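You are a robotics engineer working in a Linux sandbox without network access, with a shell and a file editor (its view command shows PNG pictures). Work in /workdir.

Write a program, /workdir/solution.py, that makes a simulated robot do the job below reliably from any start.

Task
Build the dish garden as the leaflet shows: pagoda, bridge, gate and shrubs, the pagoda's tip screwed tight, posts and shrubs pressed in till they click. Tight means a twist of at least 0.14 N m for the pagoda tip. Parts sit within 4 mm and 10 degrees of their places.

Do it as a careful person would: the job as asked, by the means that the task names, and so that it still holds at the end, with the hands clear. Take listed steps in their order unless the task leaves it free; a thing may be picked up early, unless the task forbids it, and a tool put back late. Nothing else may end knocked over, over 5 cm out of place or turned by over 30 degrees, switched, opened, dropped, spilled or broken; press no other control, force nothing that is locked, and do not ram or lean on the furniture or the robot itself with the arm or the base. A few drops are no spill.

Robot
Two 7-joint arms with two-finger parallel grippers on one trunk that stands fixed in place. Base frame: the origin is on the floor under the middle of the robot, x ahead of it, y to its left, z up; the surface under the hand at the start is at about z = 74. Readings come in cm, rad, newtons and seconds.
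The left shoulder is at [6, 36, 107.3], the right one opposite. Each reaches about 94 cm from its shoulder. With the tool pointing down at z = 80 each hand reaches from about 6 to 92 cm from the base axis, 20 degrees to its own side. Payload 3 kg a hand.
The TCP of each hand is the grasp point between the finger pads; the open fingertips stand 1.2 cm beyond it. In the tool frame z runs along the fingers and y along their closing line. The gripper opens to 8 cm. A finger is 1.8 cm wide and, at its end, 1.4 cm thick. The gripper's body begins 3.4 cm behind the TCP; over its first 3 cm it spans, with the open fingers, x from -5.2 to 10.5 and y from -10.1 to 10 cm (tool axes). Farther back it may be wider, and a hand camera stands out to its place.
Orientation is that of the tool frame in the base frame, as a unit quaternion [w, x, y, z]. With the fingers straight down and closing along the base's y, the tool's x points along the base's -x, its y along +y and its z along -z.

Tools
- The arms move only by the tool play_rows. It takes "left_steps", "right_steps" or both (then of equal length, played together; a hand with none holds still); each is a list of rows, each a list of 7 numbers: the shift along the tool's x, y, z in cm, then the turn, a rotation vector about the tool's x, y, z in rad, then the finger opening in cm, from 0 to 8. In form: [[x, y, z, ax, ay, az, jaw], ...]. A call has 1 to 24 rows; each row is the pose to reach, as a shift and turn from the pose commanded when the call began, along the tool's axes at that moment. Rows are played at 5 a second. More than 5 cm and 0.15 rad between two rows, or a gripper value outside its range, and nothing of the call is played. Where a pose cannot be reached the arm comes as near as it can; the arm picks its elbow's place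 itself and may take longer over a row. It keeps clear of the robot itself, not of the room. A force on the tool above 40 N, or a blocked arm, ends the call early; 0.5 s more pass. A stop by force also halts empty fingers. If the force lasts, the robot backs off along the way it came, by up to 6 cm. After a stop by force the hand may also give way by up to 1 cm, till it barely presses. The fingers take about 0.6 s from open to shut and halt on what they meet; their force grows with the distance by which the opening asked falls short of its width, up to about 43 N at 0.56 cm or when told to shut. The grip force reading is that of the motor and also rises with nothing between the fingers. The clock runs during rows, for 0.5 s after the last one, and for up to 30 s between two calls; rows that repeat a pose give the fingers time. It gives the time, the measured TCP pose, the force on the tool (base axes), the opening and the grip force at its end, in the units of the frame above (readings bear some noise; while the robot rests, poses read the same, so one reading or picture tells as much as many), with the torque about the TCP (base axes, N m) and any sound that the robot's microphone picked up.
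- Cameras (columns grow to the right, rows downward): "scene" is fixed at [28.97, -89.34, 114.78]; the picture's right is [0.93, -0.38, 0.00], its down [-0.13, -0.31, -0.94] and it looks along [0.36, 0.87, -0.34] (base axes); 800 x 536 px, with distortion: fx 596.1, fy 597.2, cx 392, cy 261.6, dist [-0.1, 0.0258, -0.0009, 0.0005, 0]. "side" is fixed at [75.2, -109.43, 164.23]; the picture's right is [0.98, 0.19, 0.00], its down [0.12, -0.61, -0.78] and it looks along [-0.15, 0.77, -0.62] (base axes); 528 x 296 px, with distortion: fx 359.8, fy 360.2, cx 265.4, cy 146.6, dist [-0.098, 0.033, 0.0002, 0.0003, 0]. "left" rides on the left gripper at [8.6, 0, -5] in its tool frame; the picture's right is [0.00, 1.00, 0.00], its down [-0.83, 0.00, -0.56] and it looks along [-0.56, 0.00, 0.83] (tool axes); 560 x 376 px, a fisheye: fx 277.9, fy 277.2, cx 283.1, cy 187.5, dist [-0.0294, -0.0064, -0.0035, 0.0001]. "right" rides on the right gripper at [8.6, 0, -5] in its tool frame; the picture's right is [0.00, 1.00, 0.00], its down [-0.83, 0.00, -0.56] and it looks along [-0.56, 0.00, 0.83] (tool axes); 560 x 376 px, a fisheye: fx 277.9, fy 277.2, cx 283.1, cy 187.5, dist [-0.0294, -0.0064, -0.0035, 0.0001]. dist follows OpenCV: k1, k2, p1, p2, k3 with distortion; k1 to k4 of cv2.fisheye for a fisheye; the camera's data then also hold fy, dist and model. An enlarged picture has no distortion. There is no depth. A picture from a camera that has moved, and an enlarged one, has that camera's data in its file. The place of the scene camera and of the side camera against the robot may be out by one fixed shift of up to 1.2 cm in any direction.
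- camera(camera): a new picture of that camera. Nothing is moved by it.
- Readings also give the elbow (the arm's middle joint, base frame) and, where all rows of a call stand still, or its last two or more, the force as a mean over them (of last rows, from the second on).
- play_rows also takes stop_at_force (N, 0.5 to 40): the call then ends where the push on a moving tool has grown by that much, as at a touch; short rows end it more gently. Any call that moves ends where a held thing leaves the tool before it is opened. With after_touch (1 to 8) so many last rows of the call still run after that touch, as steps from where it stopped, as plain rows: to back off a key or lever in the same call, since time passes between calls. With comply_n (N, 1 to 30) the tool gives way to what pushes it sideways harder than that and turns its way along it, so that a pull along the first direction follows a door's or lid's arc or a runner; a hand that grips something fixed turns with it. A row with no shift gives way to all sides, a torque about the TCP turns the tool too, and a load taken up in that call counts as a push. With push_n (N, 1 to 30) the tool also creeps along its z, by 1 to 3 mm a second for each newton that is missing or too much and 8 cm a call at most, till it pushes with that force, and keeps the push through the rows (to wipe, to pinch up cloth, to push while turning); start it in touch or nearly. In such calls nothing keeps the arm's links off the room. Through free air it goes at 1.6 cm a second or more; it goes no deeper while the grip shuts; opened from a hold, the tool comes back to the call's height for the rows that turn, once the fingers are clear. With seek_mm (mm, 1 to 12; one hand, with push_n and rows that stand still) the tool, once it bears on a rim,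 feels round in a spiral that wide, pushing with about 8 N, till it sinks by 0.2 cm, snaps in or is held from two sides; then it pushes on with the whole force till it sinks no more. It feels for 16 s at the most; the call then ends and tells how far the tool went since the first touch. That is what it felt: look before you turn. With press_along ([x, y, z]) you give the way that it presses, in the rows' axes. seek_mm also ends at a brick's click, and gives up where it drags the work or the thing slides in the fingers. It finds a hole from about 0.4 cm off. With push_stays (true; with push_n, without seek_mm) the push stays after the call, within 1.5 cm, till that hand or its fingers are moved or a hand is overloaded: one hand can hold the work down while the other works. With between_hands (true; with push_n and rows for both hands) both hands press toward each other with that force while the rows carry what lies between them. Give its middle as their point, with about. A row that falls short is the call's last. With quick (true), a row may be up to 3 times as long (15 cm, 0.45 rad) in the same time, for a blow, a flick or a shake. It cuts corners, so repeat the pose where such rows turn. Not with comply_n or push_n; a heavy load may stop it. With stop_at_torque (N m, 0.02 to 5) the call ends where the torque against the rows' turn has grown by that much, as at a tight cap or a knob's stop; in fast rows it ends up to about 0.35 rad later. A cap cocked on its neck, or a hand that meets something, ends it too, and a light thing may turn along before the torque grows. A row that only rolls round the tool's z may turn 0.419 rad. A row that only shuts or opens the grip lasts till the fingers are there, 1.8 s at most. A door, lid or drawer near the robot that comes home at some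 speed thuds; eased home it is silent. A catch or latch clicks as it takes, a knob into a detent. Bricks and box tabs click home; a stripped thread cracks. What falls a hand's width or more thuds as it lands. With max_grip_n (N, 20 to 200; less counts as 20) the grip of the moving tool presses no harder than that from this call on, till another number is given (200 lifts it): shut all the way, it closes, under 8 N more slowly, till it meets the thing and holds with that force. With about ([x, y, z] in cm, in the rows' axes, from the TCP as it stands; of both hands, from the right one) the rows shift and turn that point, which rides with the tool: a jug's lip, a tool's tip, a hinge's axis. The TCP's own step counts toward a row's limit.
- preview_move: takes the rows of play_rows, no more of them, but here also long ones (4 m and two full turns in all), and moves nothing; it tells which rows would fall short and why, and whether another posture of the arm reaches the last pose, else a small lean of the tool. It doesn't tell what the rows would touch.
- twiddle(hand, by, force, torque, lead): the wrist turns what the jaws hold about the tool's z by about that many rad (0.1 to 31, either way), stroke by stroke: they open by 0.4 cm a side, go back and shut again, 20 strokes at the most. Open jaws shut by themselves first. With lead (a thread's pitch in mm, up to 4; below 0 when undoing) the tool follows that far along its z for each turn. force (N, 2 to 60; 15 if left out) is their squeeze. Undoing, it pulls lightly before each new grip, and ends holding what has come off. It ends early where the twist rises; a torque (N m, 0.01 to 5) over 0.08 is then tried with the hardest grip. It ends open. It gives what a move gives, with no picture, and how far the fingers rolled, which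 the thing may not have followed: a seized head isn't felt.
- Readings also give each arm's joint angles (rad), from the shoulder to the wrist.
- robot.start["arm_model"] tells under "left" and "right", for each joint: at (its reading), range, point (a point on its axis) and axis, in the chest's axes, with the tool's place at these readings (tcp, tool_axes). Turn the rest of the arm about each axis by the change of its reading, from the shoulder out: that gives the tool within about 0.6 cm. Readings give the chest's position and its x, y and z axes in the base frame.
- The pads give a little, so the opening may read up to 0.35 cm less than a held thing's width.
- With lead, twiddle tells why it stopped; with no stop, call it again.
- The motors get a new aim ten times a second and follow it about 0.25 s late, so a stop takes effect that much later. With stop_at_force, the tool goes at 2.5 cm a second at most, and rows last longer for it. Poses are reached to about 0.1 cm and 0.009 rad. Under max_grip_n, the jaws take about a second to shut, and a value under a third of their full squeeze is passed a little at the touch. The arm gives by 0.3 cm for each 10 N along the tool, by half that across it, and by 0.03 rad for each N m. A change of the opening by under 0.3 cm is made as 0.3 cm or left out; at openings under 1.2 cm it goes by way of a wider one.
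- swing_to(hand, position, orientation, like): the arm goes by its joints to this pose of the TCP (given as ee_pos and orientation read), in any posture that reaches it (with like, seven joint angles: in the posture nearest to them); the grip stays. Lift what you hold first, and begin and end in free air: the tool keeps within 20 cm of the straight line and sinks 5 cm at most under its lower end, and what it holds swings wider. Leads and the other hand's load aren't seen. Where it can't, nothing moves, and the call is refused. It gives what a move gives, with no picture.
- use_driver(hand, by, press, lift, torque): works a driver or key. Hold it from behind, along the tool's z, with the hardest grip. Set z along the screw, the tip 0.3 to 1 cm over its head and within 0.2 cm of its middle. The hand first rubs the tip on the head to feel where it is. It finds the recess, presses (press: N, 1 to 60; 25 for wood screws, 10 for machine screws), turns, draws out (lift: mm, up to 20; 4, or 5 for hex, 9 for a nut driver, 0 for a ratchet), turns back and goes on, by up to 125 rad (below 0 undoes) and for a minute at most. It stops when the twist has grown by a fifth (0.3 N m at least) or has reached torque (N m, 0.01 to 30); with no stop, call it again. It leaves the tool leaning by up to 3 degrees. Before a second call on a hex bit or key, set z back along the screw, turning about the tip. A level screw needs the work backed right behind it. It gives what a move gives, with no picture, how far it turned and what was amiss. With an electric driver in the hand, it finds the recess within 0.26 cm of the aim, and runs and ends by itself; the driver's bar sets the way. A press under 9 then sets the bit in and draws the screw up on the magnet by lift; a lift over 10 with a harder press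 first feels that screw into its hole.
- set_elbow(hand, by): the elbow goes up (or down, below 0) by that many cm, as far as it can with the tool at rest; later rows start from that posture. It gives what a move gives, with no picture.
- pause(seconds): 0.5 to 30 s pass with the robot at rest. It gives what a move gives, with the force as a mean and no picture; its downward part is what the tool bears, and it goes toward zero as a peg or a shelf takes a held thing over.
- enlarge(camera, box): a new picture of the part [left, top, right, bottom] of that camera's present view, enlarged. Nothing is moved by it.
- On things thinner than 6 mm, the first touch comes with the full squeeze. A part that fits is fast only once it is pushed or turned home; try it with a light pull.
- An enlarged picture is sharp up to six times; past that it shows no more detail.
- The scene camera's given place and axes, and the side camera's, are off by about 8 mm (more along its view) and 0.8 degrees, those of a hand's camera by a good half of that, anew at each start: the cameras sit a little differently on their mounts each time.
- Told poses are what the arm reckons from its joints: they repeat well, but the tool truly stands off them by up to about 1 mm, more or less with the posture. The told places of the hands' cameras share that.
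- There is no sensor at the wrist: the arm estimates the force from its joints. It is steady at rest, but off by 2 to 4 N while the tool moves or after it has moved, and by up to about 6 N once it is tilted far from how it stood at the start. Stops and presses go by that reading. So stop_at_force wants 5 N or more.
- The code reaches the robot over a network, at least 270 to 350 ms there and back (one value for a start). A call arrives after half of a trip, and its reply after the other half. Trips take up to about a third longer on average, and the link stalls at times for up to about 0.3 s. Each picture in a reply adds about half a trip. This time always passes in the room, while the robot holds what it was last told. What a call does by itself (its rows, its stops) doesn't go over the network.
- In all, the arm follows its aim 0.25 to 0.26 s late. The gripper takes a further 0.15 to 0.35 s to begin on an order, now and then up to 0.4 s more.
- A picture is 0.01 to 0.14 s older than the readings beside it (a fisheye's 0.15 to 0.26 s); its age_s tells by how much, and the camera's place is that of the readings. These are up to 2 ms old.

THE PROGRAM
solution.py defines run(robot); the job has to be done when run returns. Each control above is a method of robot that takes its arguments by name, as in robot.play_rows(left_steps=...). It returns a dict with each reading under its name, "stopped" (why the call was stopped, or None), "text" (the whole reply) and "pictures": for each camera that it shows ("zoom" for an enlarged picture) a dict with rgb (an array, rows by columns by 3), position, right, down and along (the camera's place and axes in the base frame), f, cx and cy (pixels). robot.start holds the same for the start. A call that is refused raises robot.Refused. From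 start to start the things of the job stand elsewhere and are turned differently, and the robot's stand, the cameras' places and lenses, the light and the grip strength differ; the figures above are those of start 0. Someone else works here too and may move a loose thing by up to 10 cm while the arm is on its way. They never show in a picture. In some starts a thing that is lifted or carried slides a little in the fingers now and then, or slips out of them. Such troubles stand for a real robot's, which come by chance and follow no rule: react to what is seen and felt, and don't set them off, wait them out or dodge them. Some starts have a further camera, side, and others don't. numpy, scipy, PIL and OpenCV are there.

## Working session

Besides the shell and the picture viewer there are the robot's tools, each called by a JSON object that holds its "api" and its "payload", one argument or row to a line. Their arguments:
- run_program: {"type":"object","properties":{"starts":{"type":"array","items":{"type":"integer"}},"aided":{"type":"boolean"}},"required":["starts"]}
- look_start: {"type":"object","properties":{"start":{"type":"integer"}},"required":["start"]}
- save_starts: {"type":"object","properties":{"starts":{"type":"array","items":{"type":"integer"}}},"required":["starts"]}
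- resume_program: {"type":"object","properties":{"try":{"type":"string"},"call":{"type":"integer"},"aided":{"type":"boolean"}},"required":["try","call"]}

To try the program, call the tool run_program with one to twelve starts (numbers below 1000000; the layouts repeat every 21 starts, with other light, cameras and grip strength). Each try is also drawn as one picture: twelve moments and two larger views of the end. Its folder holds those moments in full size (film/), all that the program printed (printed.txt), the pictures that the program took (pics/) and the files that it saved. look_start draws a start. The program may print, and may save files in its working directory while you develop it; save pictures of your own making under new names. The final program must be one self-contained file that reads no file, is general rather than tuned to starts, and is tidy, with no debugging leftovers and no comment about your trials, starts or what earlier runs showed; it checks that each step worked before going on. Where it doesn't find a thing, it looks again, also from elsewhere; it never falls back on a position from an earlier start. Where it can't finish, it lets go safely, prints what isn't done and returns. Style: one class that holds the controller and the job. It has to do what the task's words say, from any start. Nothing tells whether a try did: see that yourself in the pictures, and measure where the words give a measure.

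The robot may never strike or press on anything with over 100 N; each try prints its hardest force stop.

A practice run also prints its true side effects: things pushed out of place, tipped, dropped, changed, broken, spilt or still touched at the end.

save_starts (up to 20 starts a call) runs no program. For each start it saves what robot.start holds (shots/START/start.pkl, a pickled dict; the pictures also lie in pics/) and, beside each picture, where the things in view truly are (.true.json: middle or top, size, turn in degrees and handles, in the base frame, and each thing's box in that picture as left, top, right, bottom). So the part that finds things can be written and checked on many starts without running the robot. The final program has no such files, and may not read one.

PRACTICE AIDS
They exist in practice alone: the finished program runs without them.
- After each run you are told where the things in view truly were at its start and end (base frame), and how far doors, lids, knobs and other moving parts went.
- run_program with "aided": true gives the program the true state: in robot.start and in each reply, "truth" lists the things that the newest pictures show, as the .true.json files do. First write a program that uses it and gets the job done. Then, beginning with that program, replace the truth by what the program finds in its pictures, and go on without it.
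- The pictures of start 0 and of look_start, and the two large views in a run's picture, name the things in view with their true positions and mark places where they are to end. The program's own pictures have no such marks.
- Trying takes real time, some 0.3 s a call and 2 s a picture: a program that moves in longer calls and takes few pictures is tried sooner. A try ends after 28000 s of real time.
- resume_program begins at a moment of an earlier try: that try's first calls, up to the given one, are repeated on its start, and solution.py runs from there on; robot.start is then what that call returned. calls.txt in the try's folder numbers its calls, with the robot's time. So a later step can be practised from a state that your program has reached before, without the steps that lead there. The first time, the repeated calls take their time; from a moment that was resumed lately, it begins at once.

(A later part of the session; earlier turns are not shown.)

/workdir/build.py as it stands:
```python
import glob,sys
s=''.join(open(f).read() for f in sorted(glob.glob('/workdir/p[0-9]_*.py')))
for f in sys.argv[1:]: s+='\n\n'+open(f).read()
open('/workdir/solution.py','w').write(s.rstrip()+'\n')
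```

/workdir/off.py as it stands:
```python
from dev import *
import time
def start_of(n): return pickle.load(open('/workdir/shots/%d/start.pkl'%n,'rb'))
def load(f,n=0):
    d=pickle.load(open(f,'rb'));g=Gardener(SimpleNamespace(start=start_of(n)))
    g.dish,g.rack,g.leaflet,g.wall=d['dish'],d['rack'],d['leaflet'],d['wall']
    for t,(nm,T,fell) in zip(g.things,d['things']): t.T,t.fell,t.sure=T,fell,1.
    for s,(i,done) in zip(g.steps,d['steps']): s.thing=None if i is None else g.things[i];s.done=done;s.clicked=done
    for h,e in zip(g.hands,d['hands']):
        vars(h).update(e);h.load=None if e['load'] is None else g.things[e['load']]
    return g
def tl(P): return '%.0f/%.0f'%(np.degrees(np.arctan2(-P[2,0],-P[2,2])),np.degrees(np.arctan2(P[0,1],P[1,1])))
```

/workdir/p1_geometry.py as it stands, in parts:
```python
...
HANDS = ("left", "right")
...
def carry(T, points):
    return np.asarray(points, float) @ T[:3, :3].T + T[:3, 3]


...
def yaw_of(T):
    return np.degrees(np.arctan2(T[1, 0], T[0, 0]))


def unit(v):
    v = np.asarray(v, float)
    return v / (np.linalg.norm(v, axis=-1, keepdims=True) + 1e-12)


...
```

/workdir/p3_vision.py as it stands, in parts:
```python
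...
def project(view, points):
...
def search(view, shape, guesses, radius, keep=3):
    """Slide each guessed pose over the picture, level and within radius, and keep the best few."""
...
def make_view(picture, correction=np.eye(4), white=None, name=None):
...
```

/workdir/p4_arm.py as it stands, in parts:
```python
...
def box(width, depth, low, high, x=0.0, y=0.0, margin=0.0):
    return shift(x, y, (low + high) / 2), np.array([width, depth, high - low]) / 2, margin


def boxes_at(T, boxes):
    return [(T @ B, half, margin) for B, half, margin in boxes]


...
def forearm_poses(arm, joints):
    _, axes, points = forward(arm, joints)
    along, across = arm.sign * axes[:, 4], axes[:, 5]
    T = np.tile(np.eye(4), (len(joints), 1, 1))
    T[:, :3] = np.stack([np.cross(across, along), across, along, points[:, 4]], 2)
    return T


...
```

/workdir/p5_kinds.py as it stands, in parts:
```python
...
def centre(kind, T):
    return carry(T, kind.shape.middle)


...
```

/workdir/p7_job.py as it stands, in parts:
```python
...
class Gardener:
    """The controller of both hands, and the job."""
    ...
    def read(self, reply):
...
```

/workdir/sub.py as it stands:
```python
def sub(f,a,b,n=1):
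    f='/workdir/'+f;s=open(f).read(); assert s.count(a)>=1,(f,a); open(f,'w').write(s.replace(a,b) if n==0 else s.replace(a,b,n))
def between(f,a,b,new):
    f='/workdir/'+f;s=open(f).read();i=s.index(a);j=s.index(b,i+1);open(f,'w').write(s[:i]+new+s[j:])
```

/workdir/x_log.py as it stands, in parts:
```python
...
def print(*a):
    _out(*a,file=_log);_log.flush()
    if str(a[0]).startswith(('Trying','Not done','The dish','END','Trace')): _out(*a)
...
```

```bash
cd /workdir && python3 build.py x_log.py
```

```text
(no output)
```

{"api": "run_program", "payload": {
  "starts": [6,13,14,15,16,17,18,19,20,9],
  "aided": true
}}

```text
start 6: the program ran to its end; ended at 1247 s after 504 calls; force stops 0; side effects: none; picture: runs/037_start6/film.png
truly, at the start (base frame, cm): garden dish middle [71.0, -1.2, 82.4], turned -89.0 degrees; pagoda plinth middle [70.1, -44.9, 75.7], turned 112.0 degrees; large roof middle [44.7, -39.5, 75.0], turned -86.0 degrees; large storey middle [75.4, -31.0, 74.9], turned -108.0 degrees; medium roof middle [63.7, -31.2, 74.9], turned 16.0 degrees; small storey middle [71.9, -37.7, 74.8], turned -122.0 degrees; small roof middle [78.3, -37.2, 74.8], turned 155.0 degrees; bridge railing middle [74.5, 33.0, 78.0], turned -90.0 degrees; bridge railing middle [74.5, 22.0, 78.0], turned -90.0 degrees; bridge deck middle [48.9, -22.2, 75.2], turned -119.0 degrees; gate lintel middle [78.4, 47.6, 74.7], turned -110.0 degrees; pagoda tip middle [59.6, -23.0, 75.1], turned -143.0 degrees; gate post middle [67.5, 31.5, 79.2], turned 90.0 degrees; gate post middle [67.5, 25.5, 79.2], turned 90.0 degrees; green shrub middle [90.3, 21.4, 75.9], turned 164.0 degrees; red shrub middle [54.9, 23.9, 75.9], turned -1.0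 degrees
truly, at the end (base frame, cm): garden dish middle [71.0, -1.2, 82.4], turned -89.0 degrees; pagoda plinth middle [75.2, -9.6, 78.9], turned 1.0 degrees; large roof middle [75.2, -9.6, 81.6], turned -179.0 degrees; large storey middle [75.2, -9.6, 83.6], turned 92.0 degrees; medium roof middle [75.1, -9.6, 85.4], turned -88.0 degrees; small storey middle [75.2, -9.6, 87.2], turned 1.0 degrees; small roof middle [75.2, -9.6, 88.8], turned 1.0 degrees; bridge railing middle [65.7, -0.4, 80.2], turned -88.0 degrees; bridge railing middle [69.1, -0.4, 80.2], turned 91.0 degrees; bridge deck middle [67.4, -0.4, 78.4], turned -89.0 degrees; gate lintel middle [67.3, 8.6, 84.5], turned -89.0 degrees; pagoda tip middle [75.2, -9.7, 91.5], turned -98.0 degrees; gate post middle [64.2, 8.6, 80.5], turned -134.0 degrees; gate post middle [70.4, 8.7, 80.5], turned 2.0 degrees; green shrub middle [65.7, -12.2, 79.1], turned 106.0 degrees; red shrub middle [76.7, 0.9, 79.1], turned -14.0 degrees
Trying again: the large storey slipped out of the fingers.
Trying again: the deck is no longer where it was.
Trying again: the green shrub slipped out of the fingers.
The dish garden is built.
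END t 1247.2 calls 504 real 1302

start 13: the program ran to its end; ended at 1101 s after 428 calls; force stops 0; side effects: none; picture: runs/037_start13/film.png
truly, at the start (base frame, cm): garden dish middle [65.7, -5.7, 82.4], turned -91.0 degrees; pagoda plinth middle [82.1, -33.1, 75.7], turned -20.0 degrees; large roof middle [75.5, -51.9, 75.0], turned -88.0 degrees; large storey middle [69.7, -26.8, 74.9], turned 21.0 degrees; medium roof middle [54.4, -34.7, 74.9], turned 26.0 degrees; small storey middle [64.5, -25.3, 74.8], turned -180.0 degrees; small roof middle [70.7, -35.7, 74.8], turned -81.0 degrees; bridge railing middle [73.9, 42.7, 78.0], turned -91.0 degrees; bridge railing middle [73.7, 31.7, 78.0], turned -91.0 degrees; bridge deck middle [48.1, -15.8, 75.2], turned -132.0 degrees; gate lintel middle [49.9, 20.6, 74.7], turned -55.0 degrees; pagoda tip middle [87.4, -23.1, 75.1], turned 174.0 degrees; gate post middle [66.8, 41.3, 79.2], turned 89.0 degrees; gate post middle [66.7, 35.3, 79.2], turned 89.0 degrees; green shrub middle [62.3, 47.3, 76.1], turned -76.0 degrees; red shrub middle [88.9, 33.7, 75.9], turned -1.0 degrees
truly, at the end (base frame, cm): garden dish middle [65.5, -5.6, 82.4], turned -90.0 degrees; pagoda plinth middle [69.5, -14.2, 78.9], turned 180.0 degrees; large roof middle [69.5, -14.1, 81.6], turned 90.0 degrees; large storey middle [69.5, -14.1, 83.6], turned 179.0 degrees; medium roof middle [69.5, -14.1, 85.4], turned 90.0 degrees; small storey middle [69.5, -14.1, 87.2], turned -91.0 degrees; small roof middle [69.5, -14.1, 88.8], turned -91.0 degrees; bridge railing middle [60.3, -4.5, 80.2], turned -91.0 degrees; bridge railing middle [63.8, -4.6, 80.2], turned 89.0 degrees; bridge deck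 middle [62.1, -4.6, 78.4], turned -91.0 degrees; gate lintel middle [49.9, 20.6, 74.7], turned -55.0 degrees; pagoda tip middle [69.5, -14.1, 91.5], turned 97.0 degrees; gate post middle [66.8, 41.3, 79.2], turned 89.0 degrees; gate post middle [66.7, 35.3, 79.2], turned 89.0 degrees; green shrub middle [71.6, 4.4, 79.1], turned 13.0 degrees; red shrub middle [71.3, -3.6, 79.1], turned 77.0 degrees
Trying again: the red shrub slipped out of the fingers.
Trying again: the green shrub can't be reached.
Trying again: the green shrub can't be reached.
Trying again: the green shrub can't be reached.
Trying again: the green shrub can't be reached.
Trying again: the green shrub can't be reached.
Trace debug abort at green shrub
END t 1100.0 calls 428 real 1131

start 14: the program ran to its end; ended at 244 s after 103 calls; force stops 0; side effects: none; picture: runs/037_start14/film.png
truly, at the start (base frame, cm): garden dish middle [72.5, -9.1, 82.4], turned -92.0 degrees; pagoda plinth middle [76.4, -37.5, 75.7], turned 4.0 degrees; large roof middle [84.2, -39.4, 75.0], turned -20.0 degrees; large storey middle [56.1, -42.2, 74.9], turned -129.0 degrees; medium roof middle [49.0, -31.2, 74.9], turned -161.0 degrees; small storey middle [59.4, -30.8, 74.8], turned 177.0 degrees; small roof middle [68.4, -54.8, 74.8], turned 131.0 degrees; bridge railing middle [74.5, 28.0, 78.0], turned -90.0 degrees; bridge railing middle [74.5, 17.0, 78.0], turned -90.0 degrees; bridge deck middle [44.9, -13.2, 75.2], turned -167.0 degrees; gate lintel middle [49.0, 27.5, 74.7], turned 173.0 degrees; pagoda tip middle [53.7, -22.1, 75.1], turned -176.0 degrees; gate post middle [67.5, 26.5, 79.2], turned 90.0 degrees; gate post middle [67.5, 20.5, 79.2], turned 90.0 degrees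; green shrub middle [85.8, 32.7, 76.3], turned 98.0 degrees; red shrub middle [64.7, 40.0, 75.9], turned -122.0 degrees
truly, at the end (base frame, cm): garden dish middle [72.5, -9.1, 82.4], turned -92.0 degrees; pagoda plinth middle [76.4, -37.5, 75.7], turned 4.0 degrees; large roof middle [84.2, -39.4, 75.0], turned -20.0 degrees; large storey middle [56.1, -42.2, 74.9], turned -129.0 degrees; medium roof middle [49.0, -31.2, 74.9], turned -161.0 degrees; small storey middle [59.4, -30.8, 74.8], turned 177.0 degrees; small roof middle [68.4, -54.8, 74.8], turned 131.0 degrees; bridge railing middle [74.5, 28.0, 78.0], turned -90.0 degrees; bridge railing middle [74.5, 17.0, 78.0], turned -90.0 degrees; bridge deck middle [44.9, -13.2, 75.2], turned -167.0 degrees; gate lintel middle [49.0, 27.5, 74.7], turned 173.0 degrees; pagoda tip middle [53.7, -22.1, 75.1], turned -176.0 degrees; gate post middle [67.5, 26.5, 79.2], turned 90.0 degrees; gate post middle [67.5, 20.5, 79.2], turned 90.0 degrees; green shrub middle [85.8, 32.7, 76.3], turned 98.0 degrees; red shrub middle [64.7, 40.0, 75.9], turned -122.0 degrees
Trying again: the dish does not show clearly.
Trying again: the dish does not show clearly.
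Trying again: the dish does not show clearly.
Trying again: the dish does not show clearly.
Trying again: the dish does not show clearly.
Trace debug abort at plinth
END t 243.0 calls 103 real 227

start 15: the program ran to its end; ended at 891 s after 370 calls; force stops 0; side effects: none; picture: runs/037_start15/film.png
truly, at the start (base frame, cm): garden dish middle [72.6, -5.4, 82.4], turned -94.0 degrees; pagoda plinth middle [76.0, -43.7, 75.7], turned -91.0 degrees; large roof middle [46.3, -31.4, 75.0], turned -153.0 degrees; large storey middle [54.3, -38.6, 74.9], turned -58.0 degrees; medium roof middle [78.0, -33.6, 74.9], turned 89.0 degrees; small storey middle [57.5, -44.1, 74.8], turned 68.0 degrees; small roof middle [86.0, -36.8, 74.8], turned 148.0 degrees; bridge railing middle [74.5, 28.0, 78.0], turned -90.0 degrees; bridge railing middle [74.5, 17.0, 78.0], turned -90.0 degrees; bridge deck middle [50.1, 10.6, 75.2], turned 168.0 degrees; gate lintel middle [55.0, 21.1, 74.7], turned -132.0 degrees; pagoda tip middle [65.7, -27.6, 75.1], turned 89.0 degrees; gate post middle [67.5, 26.5, 79.2], turned 90.0 degrees; gate post middle [67.5, 20.5, 79.2], turned 90.0 degrees; green shrub middle [92.9, 32.7, 75.9], turned 15.0 degrees; red shrub middle [59.3, 30.6, 75.9], turned 48.0 degrees
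truly, at the end (base frame, cm): garden dish middle [72.6, -5.4, 82.4], turned -94.0 degrees; pagoda plinth middle [76.0, -14.2, 78.9], turned -94.0 degrees; large roof middle [76.0, -14.2, 81.6], turned 86.0 degrees; large storey middle [75.9, -14.2, 83.6], turned 176.0 degrees; medium roof middle [75.9, -14.1, 85.4], turned -94.0 degrees; small storey middle [76.0, -14.1, 87.2], turned 176.0 degrees; small roof middle [75.9, -14.2, 88.8], turned -94.0 degrees; bridge railing middle [67.4, -4.2, 80.2], turned -94.0 degrees; bridge railing middle [70.8, -4.3, 80.2], turned 86.0 degrees; bridge deck middle [69.1, -4.2, 78.4], turned 86.0 degrees; gate lintel middle [55.0, 21.1, 74.7], turned -132.0 degrees; pagoda tip middle [76.0, -14.2, 91.5], turned -72.0 degrees; gate post middle [67.5, 26.5, 79.2], turned 90.0 degrees; gate post middle [67.5, 20.5, 79.2], turned 90.0 degrees; green shrub middle [79.3, 4.1, 79.1], turned 71.0 degrees; red shrub middle [78.5, -3.8, 79.1], turned 68.0 degrees
Trying again: the green shrub can't be reached.
Trying again: the green shrub can't be reached.
Trying again: the green shrub can't be reached.
Trying again: the green shrub can't be reached.
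Trying again: the green shrub can't be reached.
Trace debug abort at green shrub
END t 890.2 calls 370 real 941

start 16: the program ran to its end; ended at 1570 s after 644 calls; force stops 0; side effects: none; picture: runs/037_start16/film.png
truly, at the start (base frame, cm): garden dish middle [72.2, 7.8, 82.4], turned -87.0 degrees; pagoda plinth middle [67.8, -23.4, 75.7], turned -118.0 degrees; large roof middle [84.1, -24.0, 75.0], turned 179.0 degrees; large storey middle [54.0, -23.0, 74.9], turned -32.0 degrees; medium roof middle [59.5, -15.0, 74.9], turned -175.0 degrees; small storey middle [64.6, -38.7, 74.8], turned -155.0 degrees; small roof middle [67.3, -16.2, 74.8], turned -79.0 degrees; bridge railing middle [75.2, 45.3, 78.0], turned -90.0 degrees; bridge railing middle [75.3, 34.3, 78.0], turned -90.0 degrees; bridge deck middle [45.5, 7.6, 75.2], turned -104.0 degrees; gate lintel middle [50.1, 31.5, 74.7], turned -40.0 degrees; pagoda tip middle [79.7, -12.4, 75.1], turned 120.0 degrees; gate post middle [68.3, 43.8, 79.2], turned 90.0 degrees; gate post middle [68.3, 37.8, 79.2], turned 90.0 degrees; green shrub middle [94.6, 33.5, 75.9], turned 26.0 degrees; red shrub middle [58.9, 53.3, 75.9], turned -150.0 degrees
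truly, at the end (base frame, cm): garden dish middle [72.3, 7.8, 82.4], turned -87.0 degrees; pagoda plinth middle [76.8, -0.4, 78.9], turned 3.0 degrees; large roof middle [76.7, -0.4, 81.6], turned 93.0 degrees; large storey middle [76.7, -0.5, 83.6], turned -87.0 degrees; medium roof middle [76.8, -0.4, 85.4], turned -177.0 degrees; small storey middle [76.7, -0.5, 87.2], turned 93.0 degrees; small roof middle [76.7, -0.5, 88.8], turned 3.0 degrees; bridge railing middle [67.1, 8.6, 80.2], turned -86.0 degrees; bridge railing middle [70.4, 8.8, 80.2], turned 94.0 degrees; bridge deck middle [68.7, 8.6, 78.4], turned -87.0 degrees; gate lintel middle [50.1, 31.5, 74.7], turned -40.0 degrees; pagoda tip middle [76.7, -0.5, 91.5], turned -120.0 degrees; gate post middle [68.3, 43.8, 79.2], turned 90.0 degrees; gate post middle [68.3, 37.8, 79.2], turned 90.0 degrees; green shrub middle [94.6, 33.5, 75.9], turned 26.0 degrees; red shrub middle [78.0, 10.1, 79.1], turned -11.0 degrees
Trying again: the plinth does not go in.
Trying again: the right hand did not get to its place.
Trying again: the plinth does not go in.
Trying again: the green shrub can't be reached.
Trying again: the green shrub can't be reached.
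Trying again: the green shrub can't be reached.
Trying again: the green shrub can't be reached.
Trying again: the green shrub can't be reached.
Trace debug abort at green shrub
END t 1568.9 calls 644 real 1626

start 17: the program ran to its end; ended at 241 s after 103 calls; force stops 0; side effects: none; picture: runs/037_start17/film.png
truly, at the start (base frame, cm): garden dish middle [70.7, -12.0, 82.4], turned -91.0 degrees; pagoda plinth middle [71.0, -36.5, 75.7], turned 32.0 degrees; large roof middle [75.1, -47.9, 75.0], turned 31.0 degrees; large storey middle [61.2, -44.6, 74.9], turned 27.0 degrees; medium roof middle [44.9, -22.1, 74.9], turned -166.0 degrees; small storey middle [57.9, -52.3, 74.8], turned -16.0 degrees; small roof middle [62.1, -31.5, 74.8], turned -5.0 degrees; bridge railing middle [70.9, 24.4, 78.0], turned -83.0 degrees; bridge railing middle [72.2, 13.5, 78.0], turned -83.0 degrees; bridge deck middle [50.8, 12.8, 75.2], turned 100.0 degrees; gate lintel middle [51.8, -10.0, 74.7], turned -38.0 degrees; pagoda tip middle [88.6, -36.1, 75.1], turned -106.0 degrees; gate post middle [64.1, 22.1, 79.2], turned 97.0 degrees; gate post middle [64.8, 16.1, 79.2], turned 97.0 degrees; green shrub middle [91.1, 32.3, 75.9], turned -27.0 degrees; red shrub middle [45.9, 26.1, 75.9], turned 97.0 degrees
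truly, at the end (base frame, cm): garden dish middle [70.7, -12.0, 82.4], turned -91.0 degrees; pagoda plinth middle [71.0, -36.5, 75.7], turned 32.0 degrees; large roof middle [75.1, -47.9, 75.0], turned 31.0 degrees; large storey middle [61.2, -44.6, 74.9], turned 27.0 degrees; medium roof middle [44.9, -22.1, 74.9], turned -166.0 degrees; small storey middle [57.9, -52.3, 74.8], turned -16.0 degrees; small roof middle [62.1, -31.5, 74.8], turned -5.0 degrees; bridge railing middle [70.9, 24.4, 78.0], turned -83.0 degrees; bridge railing middle [72.2, 13.5, 78.0], turned -83.0 degrees; bridge deck middle [50.8, 12.8, 75.2], turned 100.0 degrees; gate lintel middle [51.8, -10.0, 74.7], turned -38.0 degrees; pagoda tip middle [88.6, -36.1, 75.1], turned -106.0 degrees; gate post middle [64.1, 22.1, 79.2], turned 97.0 degrees; gate post middle [64.8, 16.1, 79.2], turned 97.0 degrees; green shrub middle [91.1, 32.3, 75.9], turned -27.0 degrees; red shrub middle [45.9, 26.1, 75.9], turned 97.0 degrees
Trying again: the dish does not show clearly.
Trying again: the dish does not show clearly.
Trying again: the dish does not show clearly.
Trying again: the dish does not show clearly.
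Trying again: the dish does not show clearly.
Trace debug abort at plinth
END t 239.9 calls 103 real 223

start 18: the program ran to its end; ended at 1314 s after 575 calls; force stops 0; side effects: none; picture: runs/037_start18/film.png
truly, at the start (base frame, cm): garden dish middle [71.4, 4.0, 82.4], turned -88.0 degrees; pagoda plinth middle [74.6, -43.6, 75.7], turned -97.0 degrees; large roof middle [83.7, -28.1, 75.0], turned 173.0 degrees; large storey middle [62.0, -15.9, 74.9], turned -101.0 degrees; medium roof middle [69.7, -30.7, 74.9], turned -11.0 degrees; small storey middle [44.5, -13.6, 74.8], turned -23.0 degrees; small roof middle [61.5, -23.3, 74.8], turned 155.0 degrees; bridge railing middle [74.5, 38.0, 78.0], turned -90.0 degrees; bridge railing middle [74.5, 27.0, 78.0], turned -90.0 degrees; bridge deck middle [52.5, 1.9, 75.2], turned 180.0 degrees; gate lintel middle [89.5, 31.9, 74.7], turned -163.0 degrees; pagoda tip middle [75.9, -20.7, 75.1], turned -30.0 degrees; gate post middle [67.5, 36.5, 79.2], turned 90.0 degrees; gate post middle [67.5, 30.5, 79.2], turned 90.0 degrees; green shrub middle [91.6, 44.1, 75.9], turned -12.0 degrees; red shrub middle [55.5, 44.0, 75.9], turned -64.0 degrees
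truly, at the end (base frame, cm): garden dish middle [71.4, 4.0, 82.4], turned -88.0 degrees; pagoda plinth middle [75.6, -4.5, 78.9], turned 92.0 degrees; large roof middle [75.6, -4.4, 81.6], turned -179.0 degrees; large storey middle [75.7, -4.4, 83.6], turned -179.0 degrees; medium roof middle [75.7, -4.5, 85.4], turned -178.0 degrees; small storey middle [75.6, -4.4, 87.2], turned -178.0 degrees; small roof middle [75.6, -4.4, 88.8], turned 1.0 degrees; bridge railing middle [66.1, 4.8, 80.2], turned -89.0 degrees; bridge railing middle [69.5, 4.8, 80.2], turned 91.0 degrees; bridge deck middle [67.8, 4.8, 78.4], turned -89.0 degrees; gate lintel middle [96.9, 29.3, 74.7], turned -162.0 degrees; pagoda tip middle [75.7, -4.4, 91.5], turned 105.0 degrees; gate post middle [70.7, 13.9, 80.5], turned 62.0 degrees; gate post middle [64.5, 13.8, 80.5], turned -27.0 degrees; green shrub middle [66.3, -7.0, 79.1], turned 107.0 degrees; red shrub middle [77.2, 6.1, 79.1], turned -14.0 degrees
Trying again: the green shrub is no longer where it was.
Trying again: the green shrub was not caught.
Trying again: the lintel was not caught.
Trying again: the lintel can't be reached.
Trying again: the lintel can't be reached.
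Trying again: the lintel can't be reached.
Trying again: the lintel can't be reached.
Trace debug abort at lintel
END t 1307.1 calls 575 real 1434

start 19: the program ran to its end; ended at 1276 s after 523 calls; force stops 0; side effects: none; picture: runs/037_start19/film.png
truly, at the start (base frame, cm): garden dish middle [72.0, 0.5, 82.4], turned -91.0 degrees; pagoda plinth middle [75.8, -33.5, 75.7], turned 165.0 degrees; large roof middle [79.0, -43.5, 75.0], turned -38.0 degrees; large storey middle [45.2, -11.0, 74.9], turned 104.0 degrees; medium roof middle [72.0, -25.0, 74.9], turned 85.0 degrees; small storey middle [70.4, -18.7, 74.8], turned 109.0 degrees; small roof middle [65.8, -38.2, 74.8], turned 25.0 degrees; bridge railing middle [74.5, 38.0, 78.0], turned -90.0 degrees; bridge railing middle [74.5, 27.0, 78.0], turned -90.0 degrees; bridge deck middle [50.3, 0.0, 75.2], turned 152.0 degrees; gate lintel middle [49.4, 14.0, 74.7], turned 158.0 degrees; pagoda tip middle [59.4, -20.3, 75.1], turned -35.0 degrees; gate post middle [67.5, 36.5, 79.2], turned 90.0 degrees; gate post middle [67.5, 30.5, 79.2], turned 90.0 degrees; green shrub middle [91.2, 46.4, 75.9], turned 2.0 degrees; red shrub middle [70.2, 19.2, 75.9], turned -112.0 degrees
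truly, at the end (base frame, cm): garden dish middle [72.1, 0.5, 82.4], turned -91.0 degrees; pagoda plinth middle [75.9, -8.1, 78.9], turned -1.0 degrees; large roof middle [75.9, -8.1, 81.6], turned 179.0 degrees; large storey middle [75.9, -8.0, 83.6], turned -91.0 degrees; medium roof middle [75.9, -8.1, 85.4], turned 89.0 degrees; small storey middle [75.9, -8.0, 87.2], turned 89.0 degrees; small roof middle [75.9, -8.1, 88.8], turned 179.0 degrees; bridge railing middle [66.8, 1.4, 80.2], turned -91.0 degrees; bridge railing middle [70.2, 1.4, 80.2], turned 89.0 degrees; bridge deck middle [68.5, 1.5, 78.4], turned 89.0 degrees; gate lintel middle [68.7, 10.6, 84.5], turned -91.0 degrees; pagoda tip middle [75.9, -8.1, 91.5], turned 109.0 degrees; gate post middle [71.9, 10.5, 80.5], turned 163.0 degrees; gate post middle [65.7, 10.6, 80.5], turned -136.0 degrees; green shrub middle [66.3, -10.2, 79.1], turned 177.0 degrees; red shrub middle [77.9, 2.4, 79.1], turned -16.0 degrees
Trying again: the large roof is no longer where it was.
Trying again: the green shrub needs another grip.
The dish garden is built.
END t 1276.1 calls 523 real 1351

start 20: the program ran to its end; ended at 1542 s after 633 calls; force stops 0; side effects: none; picture: runs/037_start20/film.png
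truly, at the start (base frame, cm): garden dish middle [71.6, 2.7, 82.4], turned -89.0 degrees; pagoda plinth middle [71.6, -27.2, 75.7], turned 100.0 degrees; large roof middle [48.9, -27.9, 75.0], turned -113.0 degrees; large storey middle [54.1, -20.3, 74.9], turned -113.0 degrees; medium roof middle [49.1, -11.1, 74.9], turned -126.0 degrees; small storey middle [92.0, -36.0, 74.8], turned -38.0 degrees; small roof middle [79.3, -35.6, 74.8], turned 74.0 degrees; bridge railing middle [64.3, 41.4, 78.0], turned -93.0 degrees; bridge railing middle [63.7, 30.5, 78.0], turned -93.0 degrees; bridge deck middle [50.6, 2.3, 75.2], turned -102.0 degrees; gate lintel middle [41.3, 7.2, 74.7], turned -42.0 degrees; pagoda tip middle [57.1, -7.9, 75.1], turned 110.0 degrees; gate post middle [57.2, 40.3, 79.2], turned 87.0 degrees; gate post middle [56.9, 34.3, 79.2], turned 87.0 degrees; green shrub middle [78.8, 38.8, 75.9], turned -76.0 degrees; red shrub middle [90.0, 31.0, 75.9], turned 0.0 degrees
truly, at the end (base frame, cm): garden dish middle [71.6, 2.7, 82.4], turned -89.0 degrees; pagoda plinth middle [75.6, -5.8, 78.9], turned 91.0 degrees; large roof middle [75.7, -5.7, 81.6], turned -179.0 degrees; large storey middle [75.7, -5.7, 83.6], turned 91.0 degrees; medium roof middle [75.7, -5.7, 85.4], turned 90.0 degrees; small storey middle [75.7, -5.8, 87.2], turned 1.0 degrees; small roof middle [75.7, -5.7, 88.8], turned 90.0 degrees; bridge railing middle [66.4, 3.7, 80.2], turned -89.0 degrees; bridge railing middle [69.9, 3.7, 80.2], turned 90.0 degrees; bridge deck middle [68.2, 3.6, 78.4], turned -90.0 degrees; gate lintel middle [68.0, 12.7, 84.5], turned -89.0 degrees; pagoda tip middle [75.7, -5.8, 91.5], turned -90.0 degrees; gate post middle [71.1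, 12.7, 80.5], turned -151.0 degrees; gate post middle [64.9, 12.6, 80.5], turned -150.0 degrees; green shrub middle [77.5, 12.7, 79.1], turned 15.0 degrees; red shrub middle [77.4, 4.7, 79.1], turned -15.0 degrees
Trying again: the small roof was not caught.
Trying again: swing_to was refused: it found no way there; nothing moved.
Trying again: the railing does not sit well.
Trying again: the place for the railing does not show where it was.
Trying again: the railing is not in its place.
Trying again: the place for the railing does not show where it was.
Trying again: the place for the railing does not show where it was.
Trying again: the place for the railing does not show where it was.
The dish garden is built.
END t 1541.3 calls 633 real 1653

start 9: the program ran to its end; ended at 1500 s after 571 calls; force stops 0; side effects: none; picture: runs/037_start9/film.png
truly, at the start (base frame, cm): garden dish middle [70.7, 1.7, 82.4], turned -95.0 degrees; pagoda plinth middle [78.6, -21.6, 75.7], turned -64.0 degrees; large roof middle [48.0, -9.9, 75.0], turned 175.0 degrees; large storey middle [64.8, -35.5, 74.9], turned 41.0 degrees; medium roof middle [54.7, -21.3, 74.9], turned -58.0 degrees; small storey middle [57.9, -30.5, 74.8], turned 175.0 degrees; small roof middle [75.4, -43.2, 74.8], turned -41.0 degrees; bridge railing middle [79.0, 38.0, 78.0], turned -90.0 degrees; bridge railing middle [79.0, 27.0, 78.0], turned -90.0 degrees; bridge deck middle [44.9, 3.2, 75.2], turned -6.0 degrees; gate lintel middle [54.1, 15.7, 74.7], turned 18.0 degrees; pagoda tip middle [64.0, -19.4, 75.1], turned -88.0 degrees; gate post middle [72.0, 36.5, 79.2], turned 90.0 degrees; gate post middle [72.0, 30.5, 79.2], turned 90.0 degrees; green shrub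 middle [83.8, 49.5, 75.9], turned -122.0 degrees; red shrub middle [91.6, 31.5, 75.9], turned -177.0 degrees
truly, at the end (base frame, cm): garden dish middle [70.7, 1.7, 82.4], turned -95.0 degrees; pagoda plinth middle [73.9, -7.1, 78.9], turned 174.0 degrees; large roof middle [74.0, -7.2, 81.6], turned 85.0 degrees; large storey middle [73.9, -7.1, 83.6], turned -95.0 degrees; medium roof middle [74.0, -7.1, 85.4], turned 175.0 degrees; small storey middle [73.9, -7.1, 87.2], turned -95.0 degrees; small roof middle [73.9, -7.2, 88.8], turned -5.0 degrees; bridge railing middle [65.7, 3.1, 80.2], turned -95.0 degrees; bridge railing middle [69.1, 2.8, 80.2], turned 86.0 degrees; bridge deck middle [67.3, 3.0, 78.4], turned 85.0 degrees; gate lintel middle [68.2, 12.0, 84.5], turned -95.0 degrees; pagoda tip middle [73.9, -7.1, 91.5], turned -84.0 degrees; gate post middle [71.2, 11.7, 80.5], turned 71.0 degrees; gate post middle [65.1, 12.3, 80.5], turned 40.0 degrees; green shrub middle [77.6, 11.1, 79.1], turned 10.0 degrees; red shrub middle [76.7, 3.2, 79.1], turned -20.0 degrees
Trying again: the green shrub needs another grip.
Trying again: the green shrub does not show clearly in the fingers.
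Trying again: the green shrub did not stay as it was put down.
The dish garden is built.
END t 1500.0 calls 571 real 1581
```

```bash
cd /workdir && cat > t21.py <<'E'
from off import *
for r in sys.argv[1:]:
    f=sorted(glob.glob('runs/%s/s*_parts.pk'%r))[0];g=load(f)
    P=lambda T:'(%.1f,%.1f,%.0f)'%(*T[:2,3],yaw_of(T))
    print(r,'dish',P(g.dish),'rack',P(g.rack),'leaf',P(g.leaflet),'wall %.0f'%g.wall,' '.join('%s%s'%(t.name[:7],P(t.T)) for t in g.things if t.T is not None and t.T[0,3]>86))
E
python3 t21.py 035_start0 035_start1 035_start2 035_start3 035_start4 035_start5 037_start6 035_start7 036_start8 036_start9 036_start10 035_start11 036_start12 037_start13 037_start15 037_start16 037_start18 037_start19 037_start20; grep -n "LEAFLET_FACE\|def leaflet_shapes" -A4 p2_shapes.py | head -20; ls shots/15/pics shots/15
```

```text
035_start0 dish (68.5,-2.4,-91) rack (67.3,33.4,-97) leaf (82.7,-3.2,-95) wall 64 large r(90.1,-35.3,-4) green s(88.2,24.4,16)
035_start1 dish (69.0,-2.8,-89) rack (75.1,27.5,-90) leaf (82.9,-6.0,-89) wall 60 green s(87.0,43.8,-72)
035_start2 dish (71.0,2.1,-90) rack (75.1,32.5,-90) leaf (84.9,-1.6,-90) wall 65 small r(87.6,-31.1,74) red shr(89.3,26.8,-98)
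035_start3 dish (60.1,0.9,178) rack (79.1,36.1,-69) leaf (85.4,-1.0,-90) wall 64 plinth(91.6,-28.6,65) green s(90.6,35.3,-171)
035_start4 dish (68.5,3.6,-83) rack (73.1,35.6,-82) leaf (85.3,-1.2,-90) wall 64 tip(91.0,-25.1,-89) red shr(94.9,31.0,74) green s(96.3,42.4,2)
035_start5 dish (71.6,-9.9,-88) rack (75.0,22.3,-90) leaf (84.3,-12.6,-88) wall 54 large s(91.0,-40.3,80)
037_start6 dish (70.9,-1.2,-89) rack (75.1,27.4,-90) leaf (85.3,-6.0,-90) wall 60 green s(89.9,19.4,-106)
035_start7 dish (73.2,4.4,-91) rack (75.1,32.4,-90) leaf (85.8,-1.1,-90) wall 64 
036_start8 dish (71.7,6.3,-88) rack (72.8,40.4,-78) leaf (84.4,4.1,-88) wall 70 plinth(89.3,-27.2,29) green s(95.8,39.2,-63)
036_start9 dish (70.8,1.7,-95) rack (79.7,32.4,-90) leaf (84.6,-1.1,-90) wall 64 red shr(91.9,29.6,-88)
036_start10 dish (72.6,-2.7,-91) rack (75.2,27.3,-90) leaf (84.7,-11.1,-89) wall 60 red shr(91.7,25.8,-103) green s(94.7,40.3,88)
035_start11 dish (76.4,-1.2,98) rack (88.5,27.9,-91) leaf (90.5,-7.8,-91) wall 60 small r(90.3,-35.0,37) railing(87.8,22.5,-91) railing(87.9,33.5,-91)
036_start12 dish (68.6,-4.8,-92) rack (75.1,27.4,-90) leaf (82.2,-11.3,-89) wall 60 medium (89.0,-40.5,8) red shr(91.6,15.6,-83)
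037_start13 dish (65.7,-5.7,-91) rack (74.4,37.1,-91) leaf (80.4,0.6,-87) wall 64 tip(89.2,-23.3,-5) red shr(89.0,35.6,-92) green s(96.7,46.2,29)
037_start15 dish (72.6,-5.4,-94) rack (75.2,22.3,-90) leaf (85.4,-11.2,-89) wall 54 small r(86.1,-36.8,59) green s(92.6,34.5,-76) green s(92.6,20.1,-100)
037_start16 dish (72.4,7.9,-87) rack (76.1,39.9,-90) leaf (85.5,4.3,-90) wall 70 green s(94.0,35.4,-64)
037_start18 dish (71.4,4.0,-88) rack (75.1,32.4,-90) leaf (85.3,-1.2,-90) wall 64 green s(92.1,45.9,-102) lintel(89.6,31.9,107)
037_start19 dish (72.0,0.6,-91) rack (75.1,32.5,-90) leaf (85.4,-2.4,-89) wall 65 green s(91.1,48.4,-88)
037_start20 dish (71.6,2.6,-89) rack (64.7,35.8,-93) leaf (84.3,-3.7,-89) wall 64 small s(92.0,-36.1,52) red shr(90.1,32.9,-91) green s(89.1,41.3,-76)
146:def leaflet_shapes():
147-    lines = [drawn([[x, 0.83, 0], [x, 27.17, 0]], closed=False) for x in np.linspace(-20.04, 20.04, 5)]
148-    lines += [drawn([[-20.04, y, 0], [20.04, y, 0]], closed=False) for y in np.linspace(0.83, 27.17, 4)]
149:    return [placed(LEAFLET_FACE, shape) for shape in (block(42.2, 30.15, -0.3, 0, y=15.075), *lines)]
150-
151-
152-def rack_shapes():
153-    return [block(21.05, 20.4, 0, 1.95), *(drawn(circle(0.32, 1.95, x, 7.28, 12)) for x in (-7.23, 0, 7.23))]
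shots/15:
pics
start.pkl

shots/15/pics:
000_left.json
000_left.png
000_left.true.json
000_right.json
000_right.png
000_right.true.json
000_scene.json
000_scene.png
000_scene.true.json
000_side.json
000_side.png
000_side.true.json
```

View /workdir/runs/037_start16/film.png

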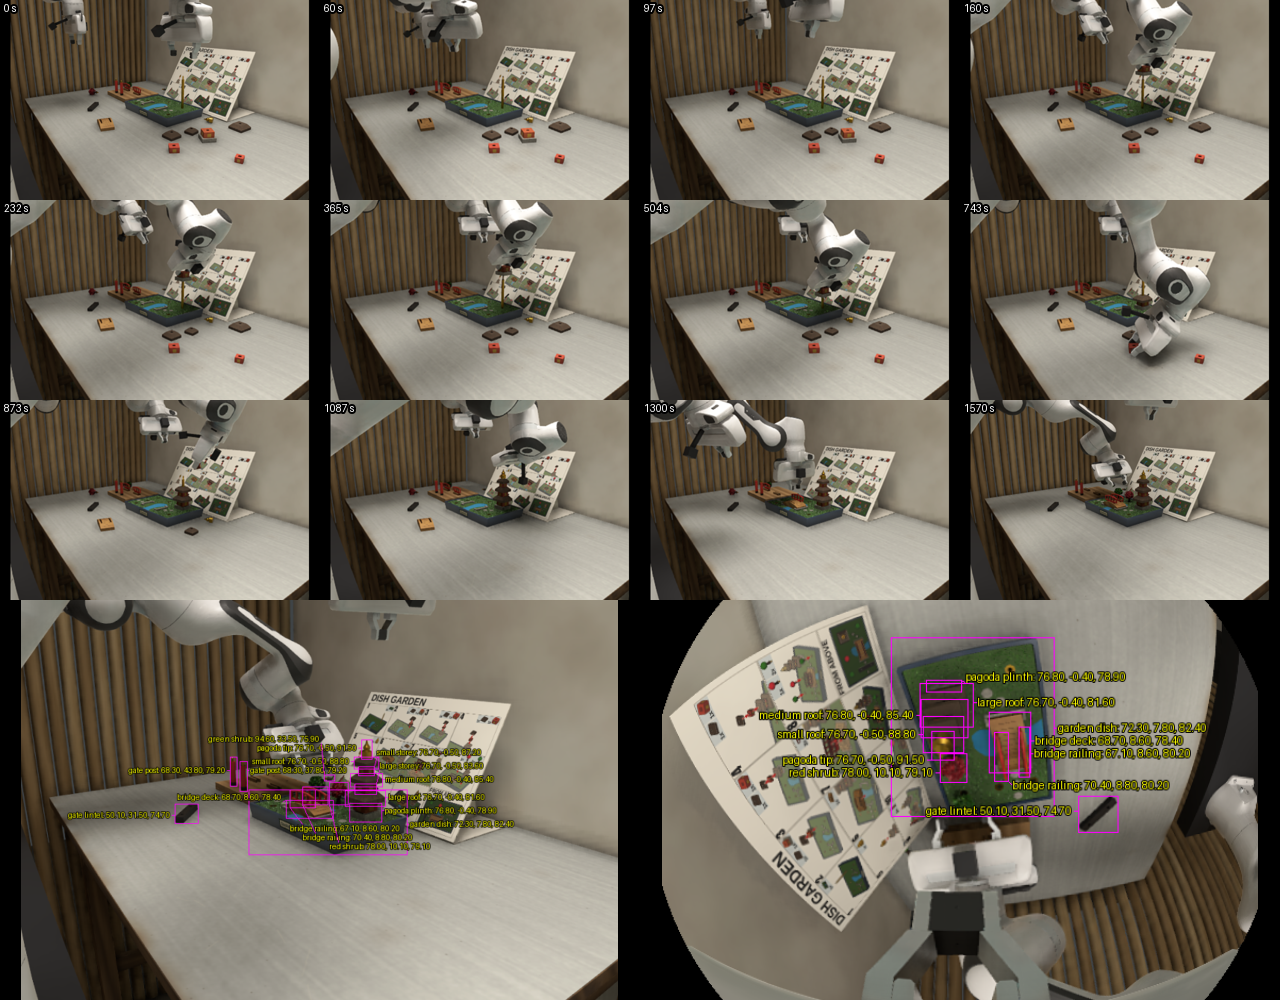

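```bash
cd /workdir && cat > t21.py <<'E'
from off import *
for r in sys.argv[1:]:
    f=sorted(glob.glob('runs/%s/s*_parts.pk'%r))[0];g=load(f);out=[]
    for t in g.things:
        if t.T is None: continue
        c=carry(t.T,Z*3.1) if t.kind.leafy else centre(t.kind,t.T)
        d=min(np.linalg.norm(c-h.arm.shoulder) for h in g.hands)
        if d>88.5: out.append('%s(%.1f,%.1f) d%.1f'%(t.name[:7],*c[:2],d)+(' peg->%.0f'%np.degrees(np.arctan2(-t.T[1,2],-t.T[0,2])) if t.kind.leafy else ''))
    print(r[4:],' | '.join(out))
E
python3 t21.py 035_start0 035_start1 035_start2 035_start3 035_start4 035_start5 037_start6 035_start7 036_start8 036_start9 036_start10 035_start11 036_start12 037_start13 037_start15 037_start16 037_start18 037_start19 037_start20; grep -n "def shrub_shapes" -A16 p2_shapes.py; python3 -c "
from off import *
s=start_of(0);print(s['arm_model']['left']['range'])"
```

```text
start0 large r(90.1,-35.3) d90.1 | green s(91.2,25.2) d91.4 peg->-164
start1 
start2 red shr(89.7,29.8) d89.6 peg->-98
start3 plinth(91.6,-28.6) d91.5 | green s(93.6,35.8) d93.1 peg->-171
start4 tip(91.0,-26.9) d91.3 | red shr(94.1,28.0) d93.8 peg->74 | green s(93.2,42.2) d92.9 peg->2
start5 large s(91.0,-40.3) d91.1 | green s(87.2,17.5) d89.0 peg->144
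start6 green s(90.7,22.4) d91.4 peg->-106
start7 
start8 plinth(89.3,-27.2) d89.5 | red shr(88.7,40.6) d88.6 peg->161 | green s(94.4,42.0) d94.0 peg->-63
start9 red shr(91.8,32.7) d91.4 peg->-88
start10 red shr(91.0,22.8) d91.6 peg->77 | green s(94.8,43.4) d94.5 peg->-92
start11 small r(90.3,-35.0) d90.3
start12 medium (89.0,-40.5) d89.2 | red shr(91.3,18.7) d92.5 peg->-83
start13 tip(87.4,-23.1) d88.5 | red shr(88.9,32.5) d88.7 peg->88 | green s(94.0,44.7) d93.8 peg->29
start15 green s(93.3,31.5) d92.9 peg->104 | green s(92.0,17.0) d93.5 peg->80
start16 green s(95.4,32.6) d94.8 peg->116
start18 green s(91.4,42.9) d91.3 peg->78 | lintel(89.6,31.9) d89.8
start19 green s(91.2,45.3) d91.3 peg->92
start20 small s(92.0,-36.1) d91.9 | red shr(90.1,29.8) d90.0 peg->89 | green s(89.8,38.3) d89.6 peg->104
121:def shrub_shapes():
122-    return [lathe([(0.17, -1.2), (0.3, -1.02), (0.3, 0)], (0, 2)),
123-            lathe([(0.655, 0), (0.52, 0.35), (0.47, 0.8), (0.48, 1.3)], (0,))]
124-
125-
126-def crown_shapes():
127-    return [lathe([(1.9 * np.sin(a), 3.1 - 1.9 * np.cos(a)) for a in np.radians(np.arange(15, 180, 15))], ())]
128-
129-
130-def lintel_shapes():
131-    holes = [drawn(circle(0.363, z, x, sides=16), n) for x in (-3.1, 3.1) for z, n in ((0, -Z), (1.4, Z))]
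132-    return [block(10.4, 2.0, 0, 1.4), *holes]
133-
134-
135-def dish_shapes():
136-    shapes = [drawn(oblong(29.82, 19.82, 3.56)), drawn(oblong(28.6, 18.6, 3.56))]
137-    for spots, radii in ((SHRUB_SOCKETS, (0.75, 0.313)), (POST_SOCKETS, (0.85, 0.426))):
[[-2.86234, 2.86234], [-1.72788, 1.72788], [-2.86234, 2.86234], [0.10472, 3.03687], [-2.86234, 2.86234], [-0.57596, 3.12414], [-3.64774, 2.07694]]
```

```bash
cd /workdir && ls runs/037_start16/film runs/037_start16 | grep -v "\.pk" | head -40; grep -n "def make_view" -A16 p3_vision.py; grep -n "^def " p1_geometry.py p3_vision.py | cut -d: -f3- | tr '\n' ' '; tail -32 runs/037_start16/text.txt | cut -c1-150
```

```text
runs/037_start16:
calls.txt
film
film.png
log.txt
pics
printed.txt
solution.py
text.txt

runs/037_start16/film:
00_0s.png
01_60s.png
02_97s.png
03_160s.png
04_232s.png
05_365s.png
06_504s.png
07_743s.png
08_873s.png
09_1087s.png
10_1300s.png
11_1570s.png
224:def make_view(picture, correction=np.eye(4), white=None, name=None):
225-    T = frame(picture["position"], [picture[k] for k in ("right", "down", "along")])
226-    rgb = np.asarray(picture["rgb"])
227-    return SimpleNamespace(T=T @ correction, told=T, rgb=rgb, screens=[], white=white, name=name,
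228-                           smooth=cv2.GaussianBlur(rgb.astype(np.float32), (0, 0), 0.9),
229-                           fx=picture["f"], fy=picture.get("fy", picture["f"]),
230-                           cx=picture["cx"] - 0.3, cy=picture["cy"] - 0.3,
231-                           lens=picture.get("model", "pinhole"), dist=picture.get("dist"))
232-
233-
def pose(position=(0, 0, 0), rotvec=(0, 0, 0)): def frame(origin, axes): def shift(x=0.0, y=0.0, z=0.0): def turn(axis, degrees): def flat(x, y, z, yaw): def moved(T, by): def inv(T): def carry(T, points): def rotvec_of(T): def yaw_of(T): def unit(v): def angle(a, b): def swing(a, b): def gap(A, B): def twist(A, B): def blend(A, B, share): def altered(view, **changes): def project(view, points): def sample(image, uv): def hidden(eye, points, solids, depth=0.03): def in_sight(view, points, margin=4): def outline(view, shape, T): def find_edges(view, shape, T, reach): def narrowing(reach): def fit(views, shape, T, spread, reach=0.3, axes=np.eye(3)): def sharpness(views, shape, T): def evidence(views, shape, T): def best_fit(views, shape, guesses, *limits): def insight(view, shape, T): def edge_maps(view, blur): def search(view, shape, guesses, radius, keep=3): def calibrate(views, sightings, shape, T): def make_view(picture, correction=np.eye(4), white=None, name=None): right_gripper_width: 0.0
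right_grasp_force: 23.8
right_joint angles: [-0.086, 0.674, 0.742, 1.112, -0.33, 1.408, -0.841]
right_elbow: [30.82, -32.49, 128.2]
left joints allow a turn about the tool's z of: [1.571, -4.189]
chest position: [-0.02, 0.0, 107.31]
chest axes: [[1.0, 0.0, 0.0], [0.0, 1.0, 0.0], [0.0, 0.0, 1.0]]
#642 play_rows {}
t: 1568.9
left_ee_pos: [77.73, 18.02, 84.65]
left_orientation: [0.251, 0.644, 0.683, -0.237]
left_force: [-0.4, -2.1, -3.1]
left_wrist_torque: [-0.16, 0.21, -0.2]
left_gripper_width: 6.0
left_grasp_force: 0.0
left_joint angles: [0.339, 0.883, -0.302, 1.419, 1.138, 1.063, -2.054]
left_elbow: [34.59, 28.49, 121.31]
right_ee_pos: [73.43, -7.09, 113.53]
right_orientation: [0.055, -0.641, 0.764, 0.046]
right_force: [0.6, 0.3, 1.0]
right_wrist_torque: [-0.04, 0.14, 0.1]
right_gripper_width: 0.0
right_grasp_force: 23.5
right_joint angles: [-0.086, 0.674, 0.742, 1.112, -0.33, 1.408, -0.841]
right_elbow: [30.82, -32.49, 128.2]
left joints allow a turn about the tool's z of: [1.571, -4.014]
chest position: [-0.01, 0.0, 107.31]
chest axes: [[1.0, 0.0, -0.0001], [0.0, 1.0, 0.0], [0.0001, 0.0, 1.0]]
#643 enlarge {'camera': 'left', 'box': [100, 1, 452, 352]}
1.03 times; it has an f, cx and cy of its own
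#644 enlarge {'camera': 'right', 'box': [236, 138, 330, 231]}
5.83 times; it has an f, cx and cy of its own
```

```bash
cd /workdir && cat > t22.py <<'E'
from off import *
import re
def joints_at(run,t):
    txt=open('runs/%s/text.txt'%run).read();out=[]
    for b in txt.split('\n#')[1:]:
        m=re.search(r'\nt: ([\d.]+)',b)
        if m and 'left_joint' in b: out.append((abs(float(m.group(1))-t),[np.array(eval(re.search(h+r'_joint angles: (.*)',b).group(1))) for h in HANDS]))
    return min(out,key=lambda o:o[0])
NEW=[box(0,4,0,0,y=1.5,margin=5.3),box(0,0,-34,-22,margin=5.8),box(1,1.5,-20,0,y=8.3,margin=3.7)]
ims=[]
for run,n in (('037_start16',16),('037_start15',15),('037_start13',13)):
    st=start_of(n);g=Gardener(SimpleNamespace(start=st));v=make_view(st['pictures']['scene'])
    f=sorted(glob.glob('runs/%s/film/*.png'%run))[-1];t=float(f.split('_')[-1][:-5]);dt,J=joints_at(run,t);im=cv2.imread(f);print(f,dt,im.shape,v.rgb.shape);s=im.shape[1]/v.rgb.shape[1]
    for h,j in zip(g.hands,J):
        F=forearm_poses(h.arm,j[None])[0]
        for B,half,m in boxes_at(F,NEW):
            C=carry(B,np.array(list(itertools.product((-1,1),repeat=3)))*half);S=unit(np.random.randn(300,3))*m
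            uv=project(v,(C[:,None]+S).reshape(-1,3))*s;cv2.polylines(im,[cv2.convexHull(uv.astype(np.int32))],True,(0,255,255),1)
        a,b=(project(v,carry(F,np.array([[0,0,0],[0,10,0.]])))*s).astype(int);cv2.arrowedLine(im,tuple(map(int,a)),tuple(map(int,b)),(0,0,255),2)
    ims.append(cv2.resize(im[:int(330*s),int(50*s):int(560*s)],(510,330)))
cv2.imwrite('v/a.png',np.hstack(ims))
E
python3 t22.py
```

```text
runs/037_start16/film/11_1570s.png 1.099999999999909 (400, 640, 3) (536, 800, 3)
runs/037_start15/film/11_891s.png 0.7999999999999545 (400, 640, 3) (536, 800, 3)
runs/037_start13/film/11_1101s.png 1.0 (400, 640, 3) (536, 800, 3)
```

View /workdir/v/a.png

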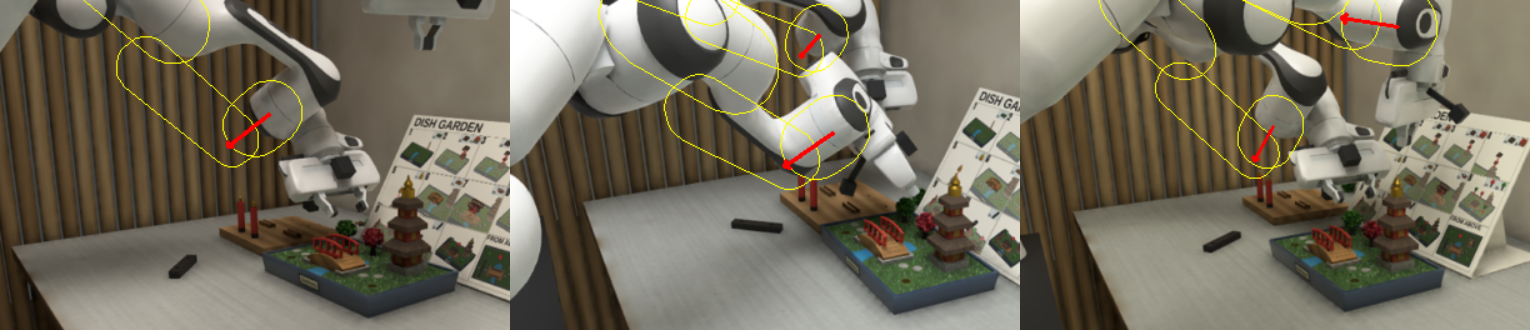

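```bash
cd /workdir && python3 -c "
from off import *
g=Gardener(SimpleNamespace(start=start_of(0)));print([(h.name,h.arm.sign,h.arm.axes[5]) for h in g.hands])"
python3 - <<'E'
from sub import *
sub('p4_arm.py','along, across = arm.sign * axes[:, 4], axes[:, 5]','along, across = arm.sign * axes[:, 4], arm.sign * axes[:, 5]')
sub('t22.py','NEW=[box(0,4,0,0,y=1.5,margin=5.3),box(0,0,-34,-22,margin=5.8),box(1,1.5,-20,0,y=8.3,margin=3.7)]','NEW=[box(0,6.5,0,0,y=2.5,margin=5.2),box(0,0,-34,-22,margin=5.8),box(1,3,-22,0,y=7.6,margin=3.7)]')
E
python3 t22.py
```

```text
[('left', np.float64(-1.0), array([ 0.239,  0.971, -0.   ])), ('right', np.float64(1.0), array([-0.092,  0.996, -0.   ]))]
runs/037_start16/film/11_1570s.png 1.099999999999909 (400, 640, 3) (536, 800, 3)
runs/037_start15/film/11_891s.png 0.7999999999999545 (400, 640, 3) (536, 800, 3)
runs/037_start13/film/11_1101s.png 1.0 (400, 640, 3) (536, 800, 3)
```

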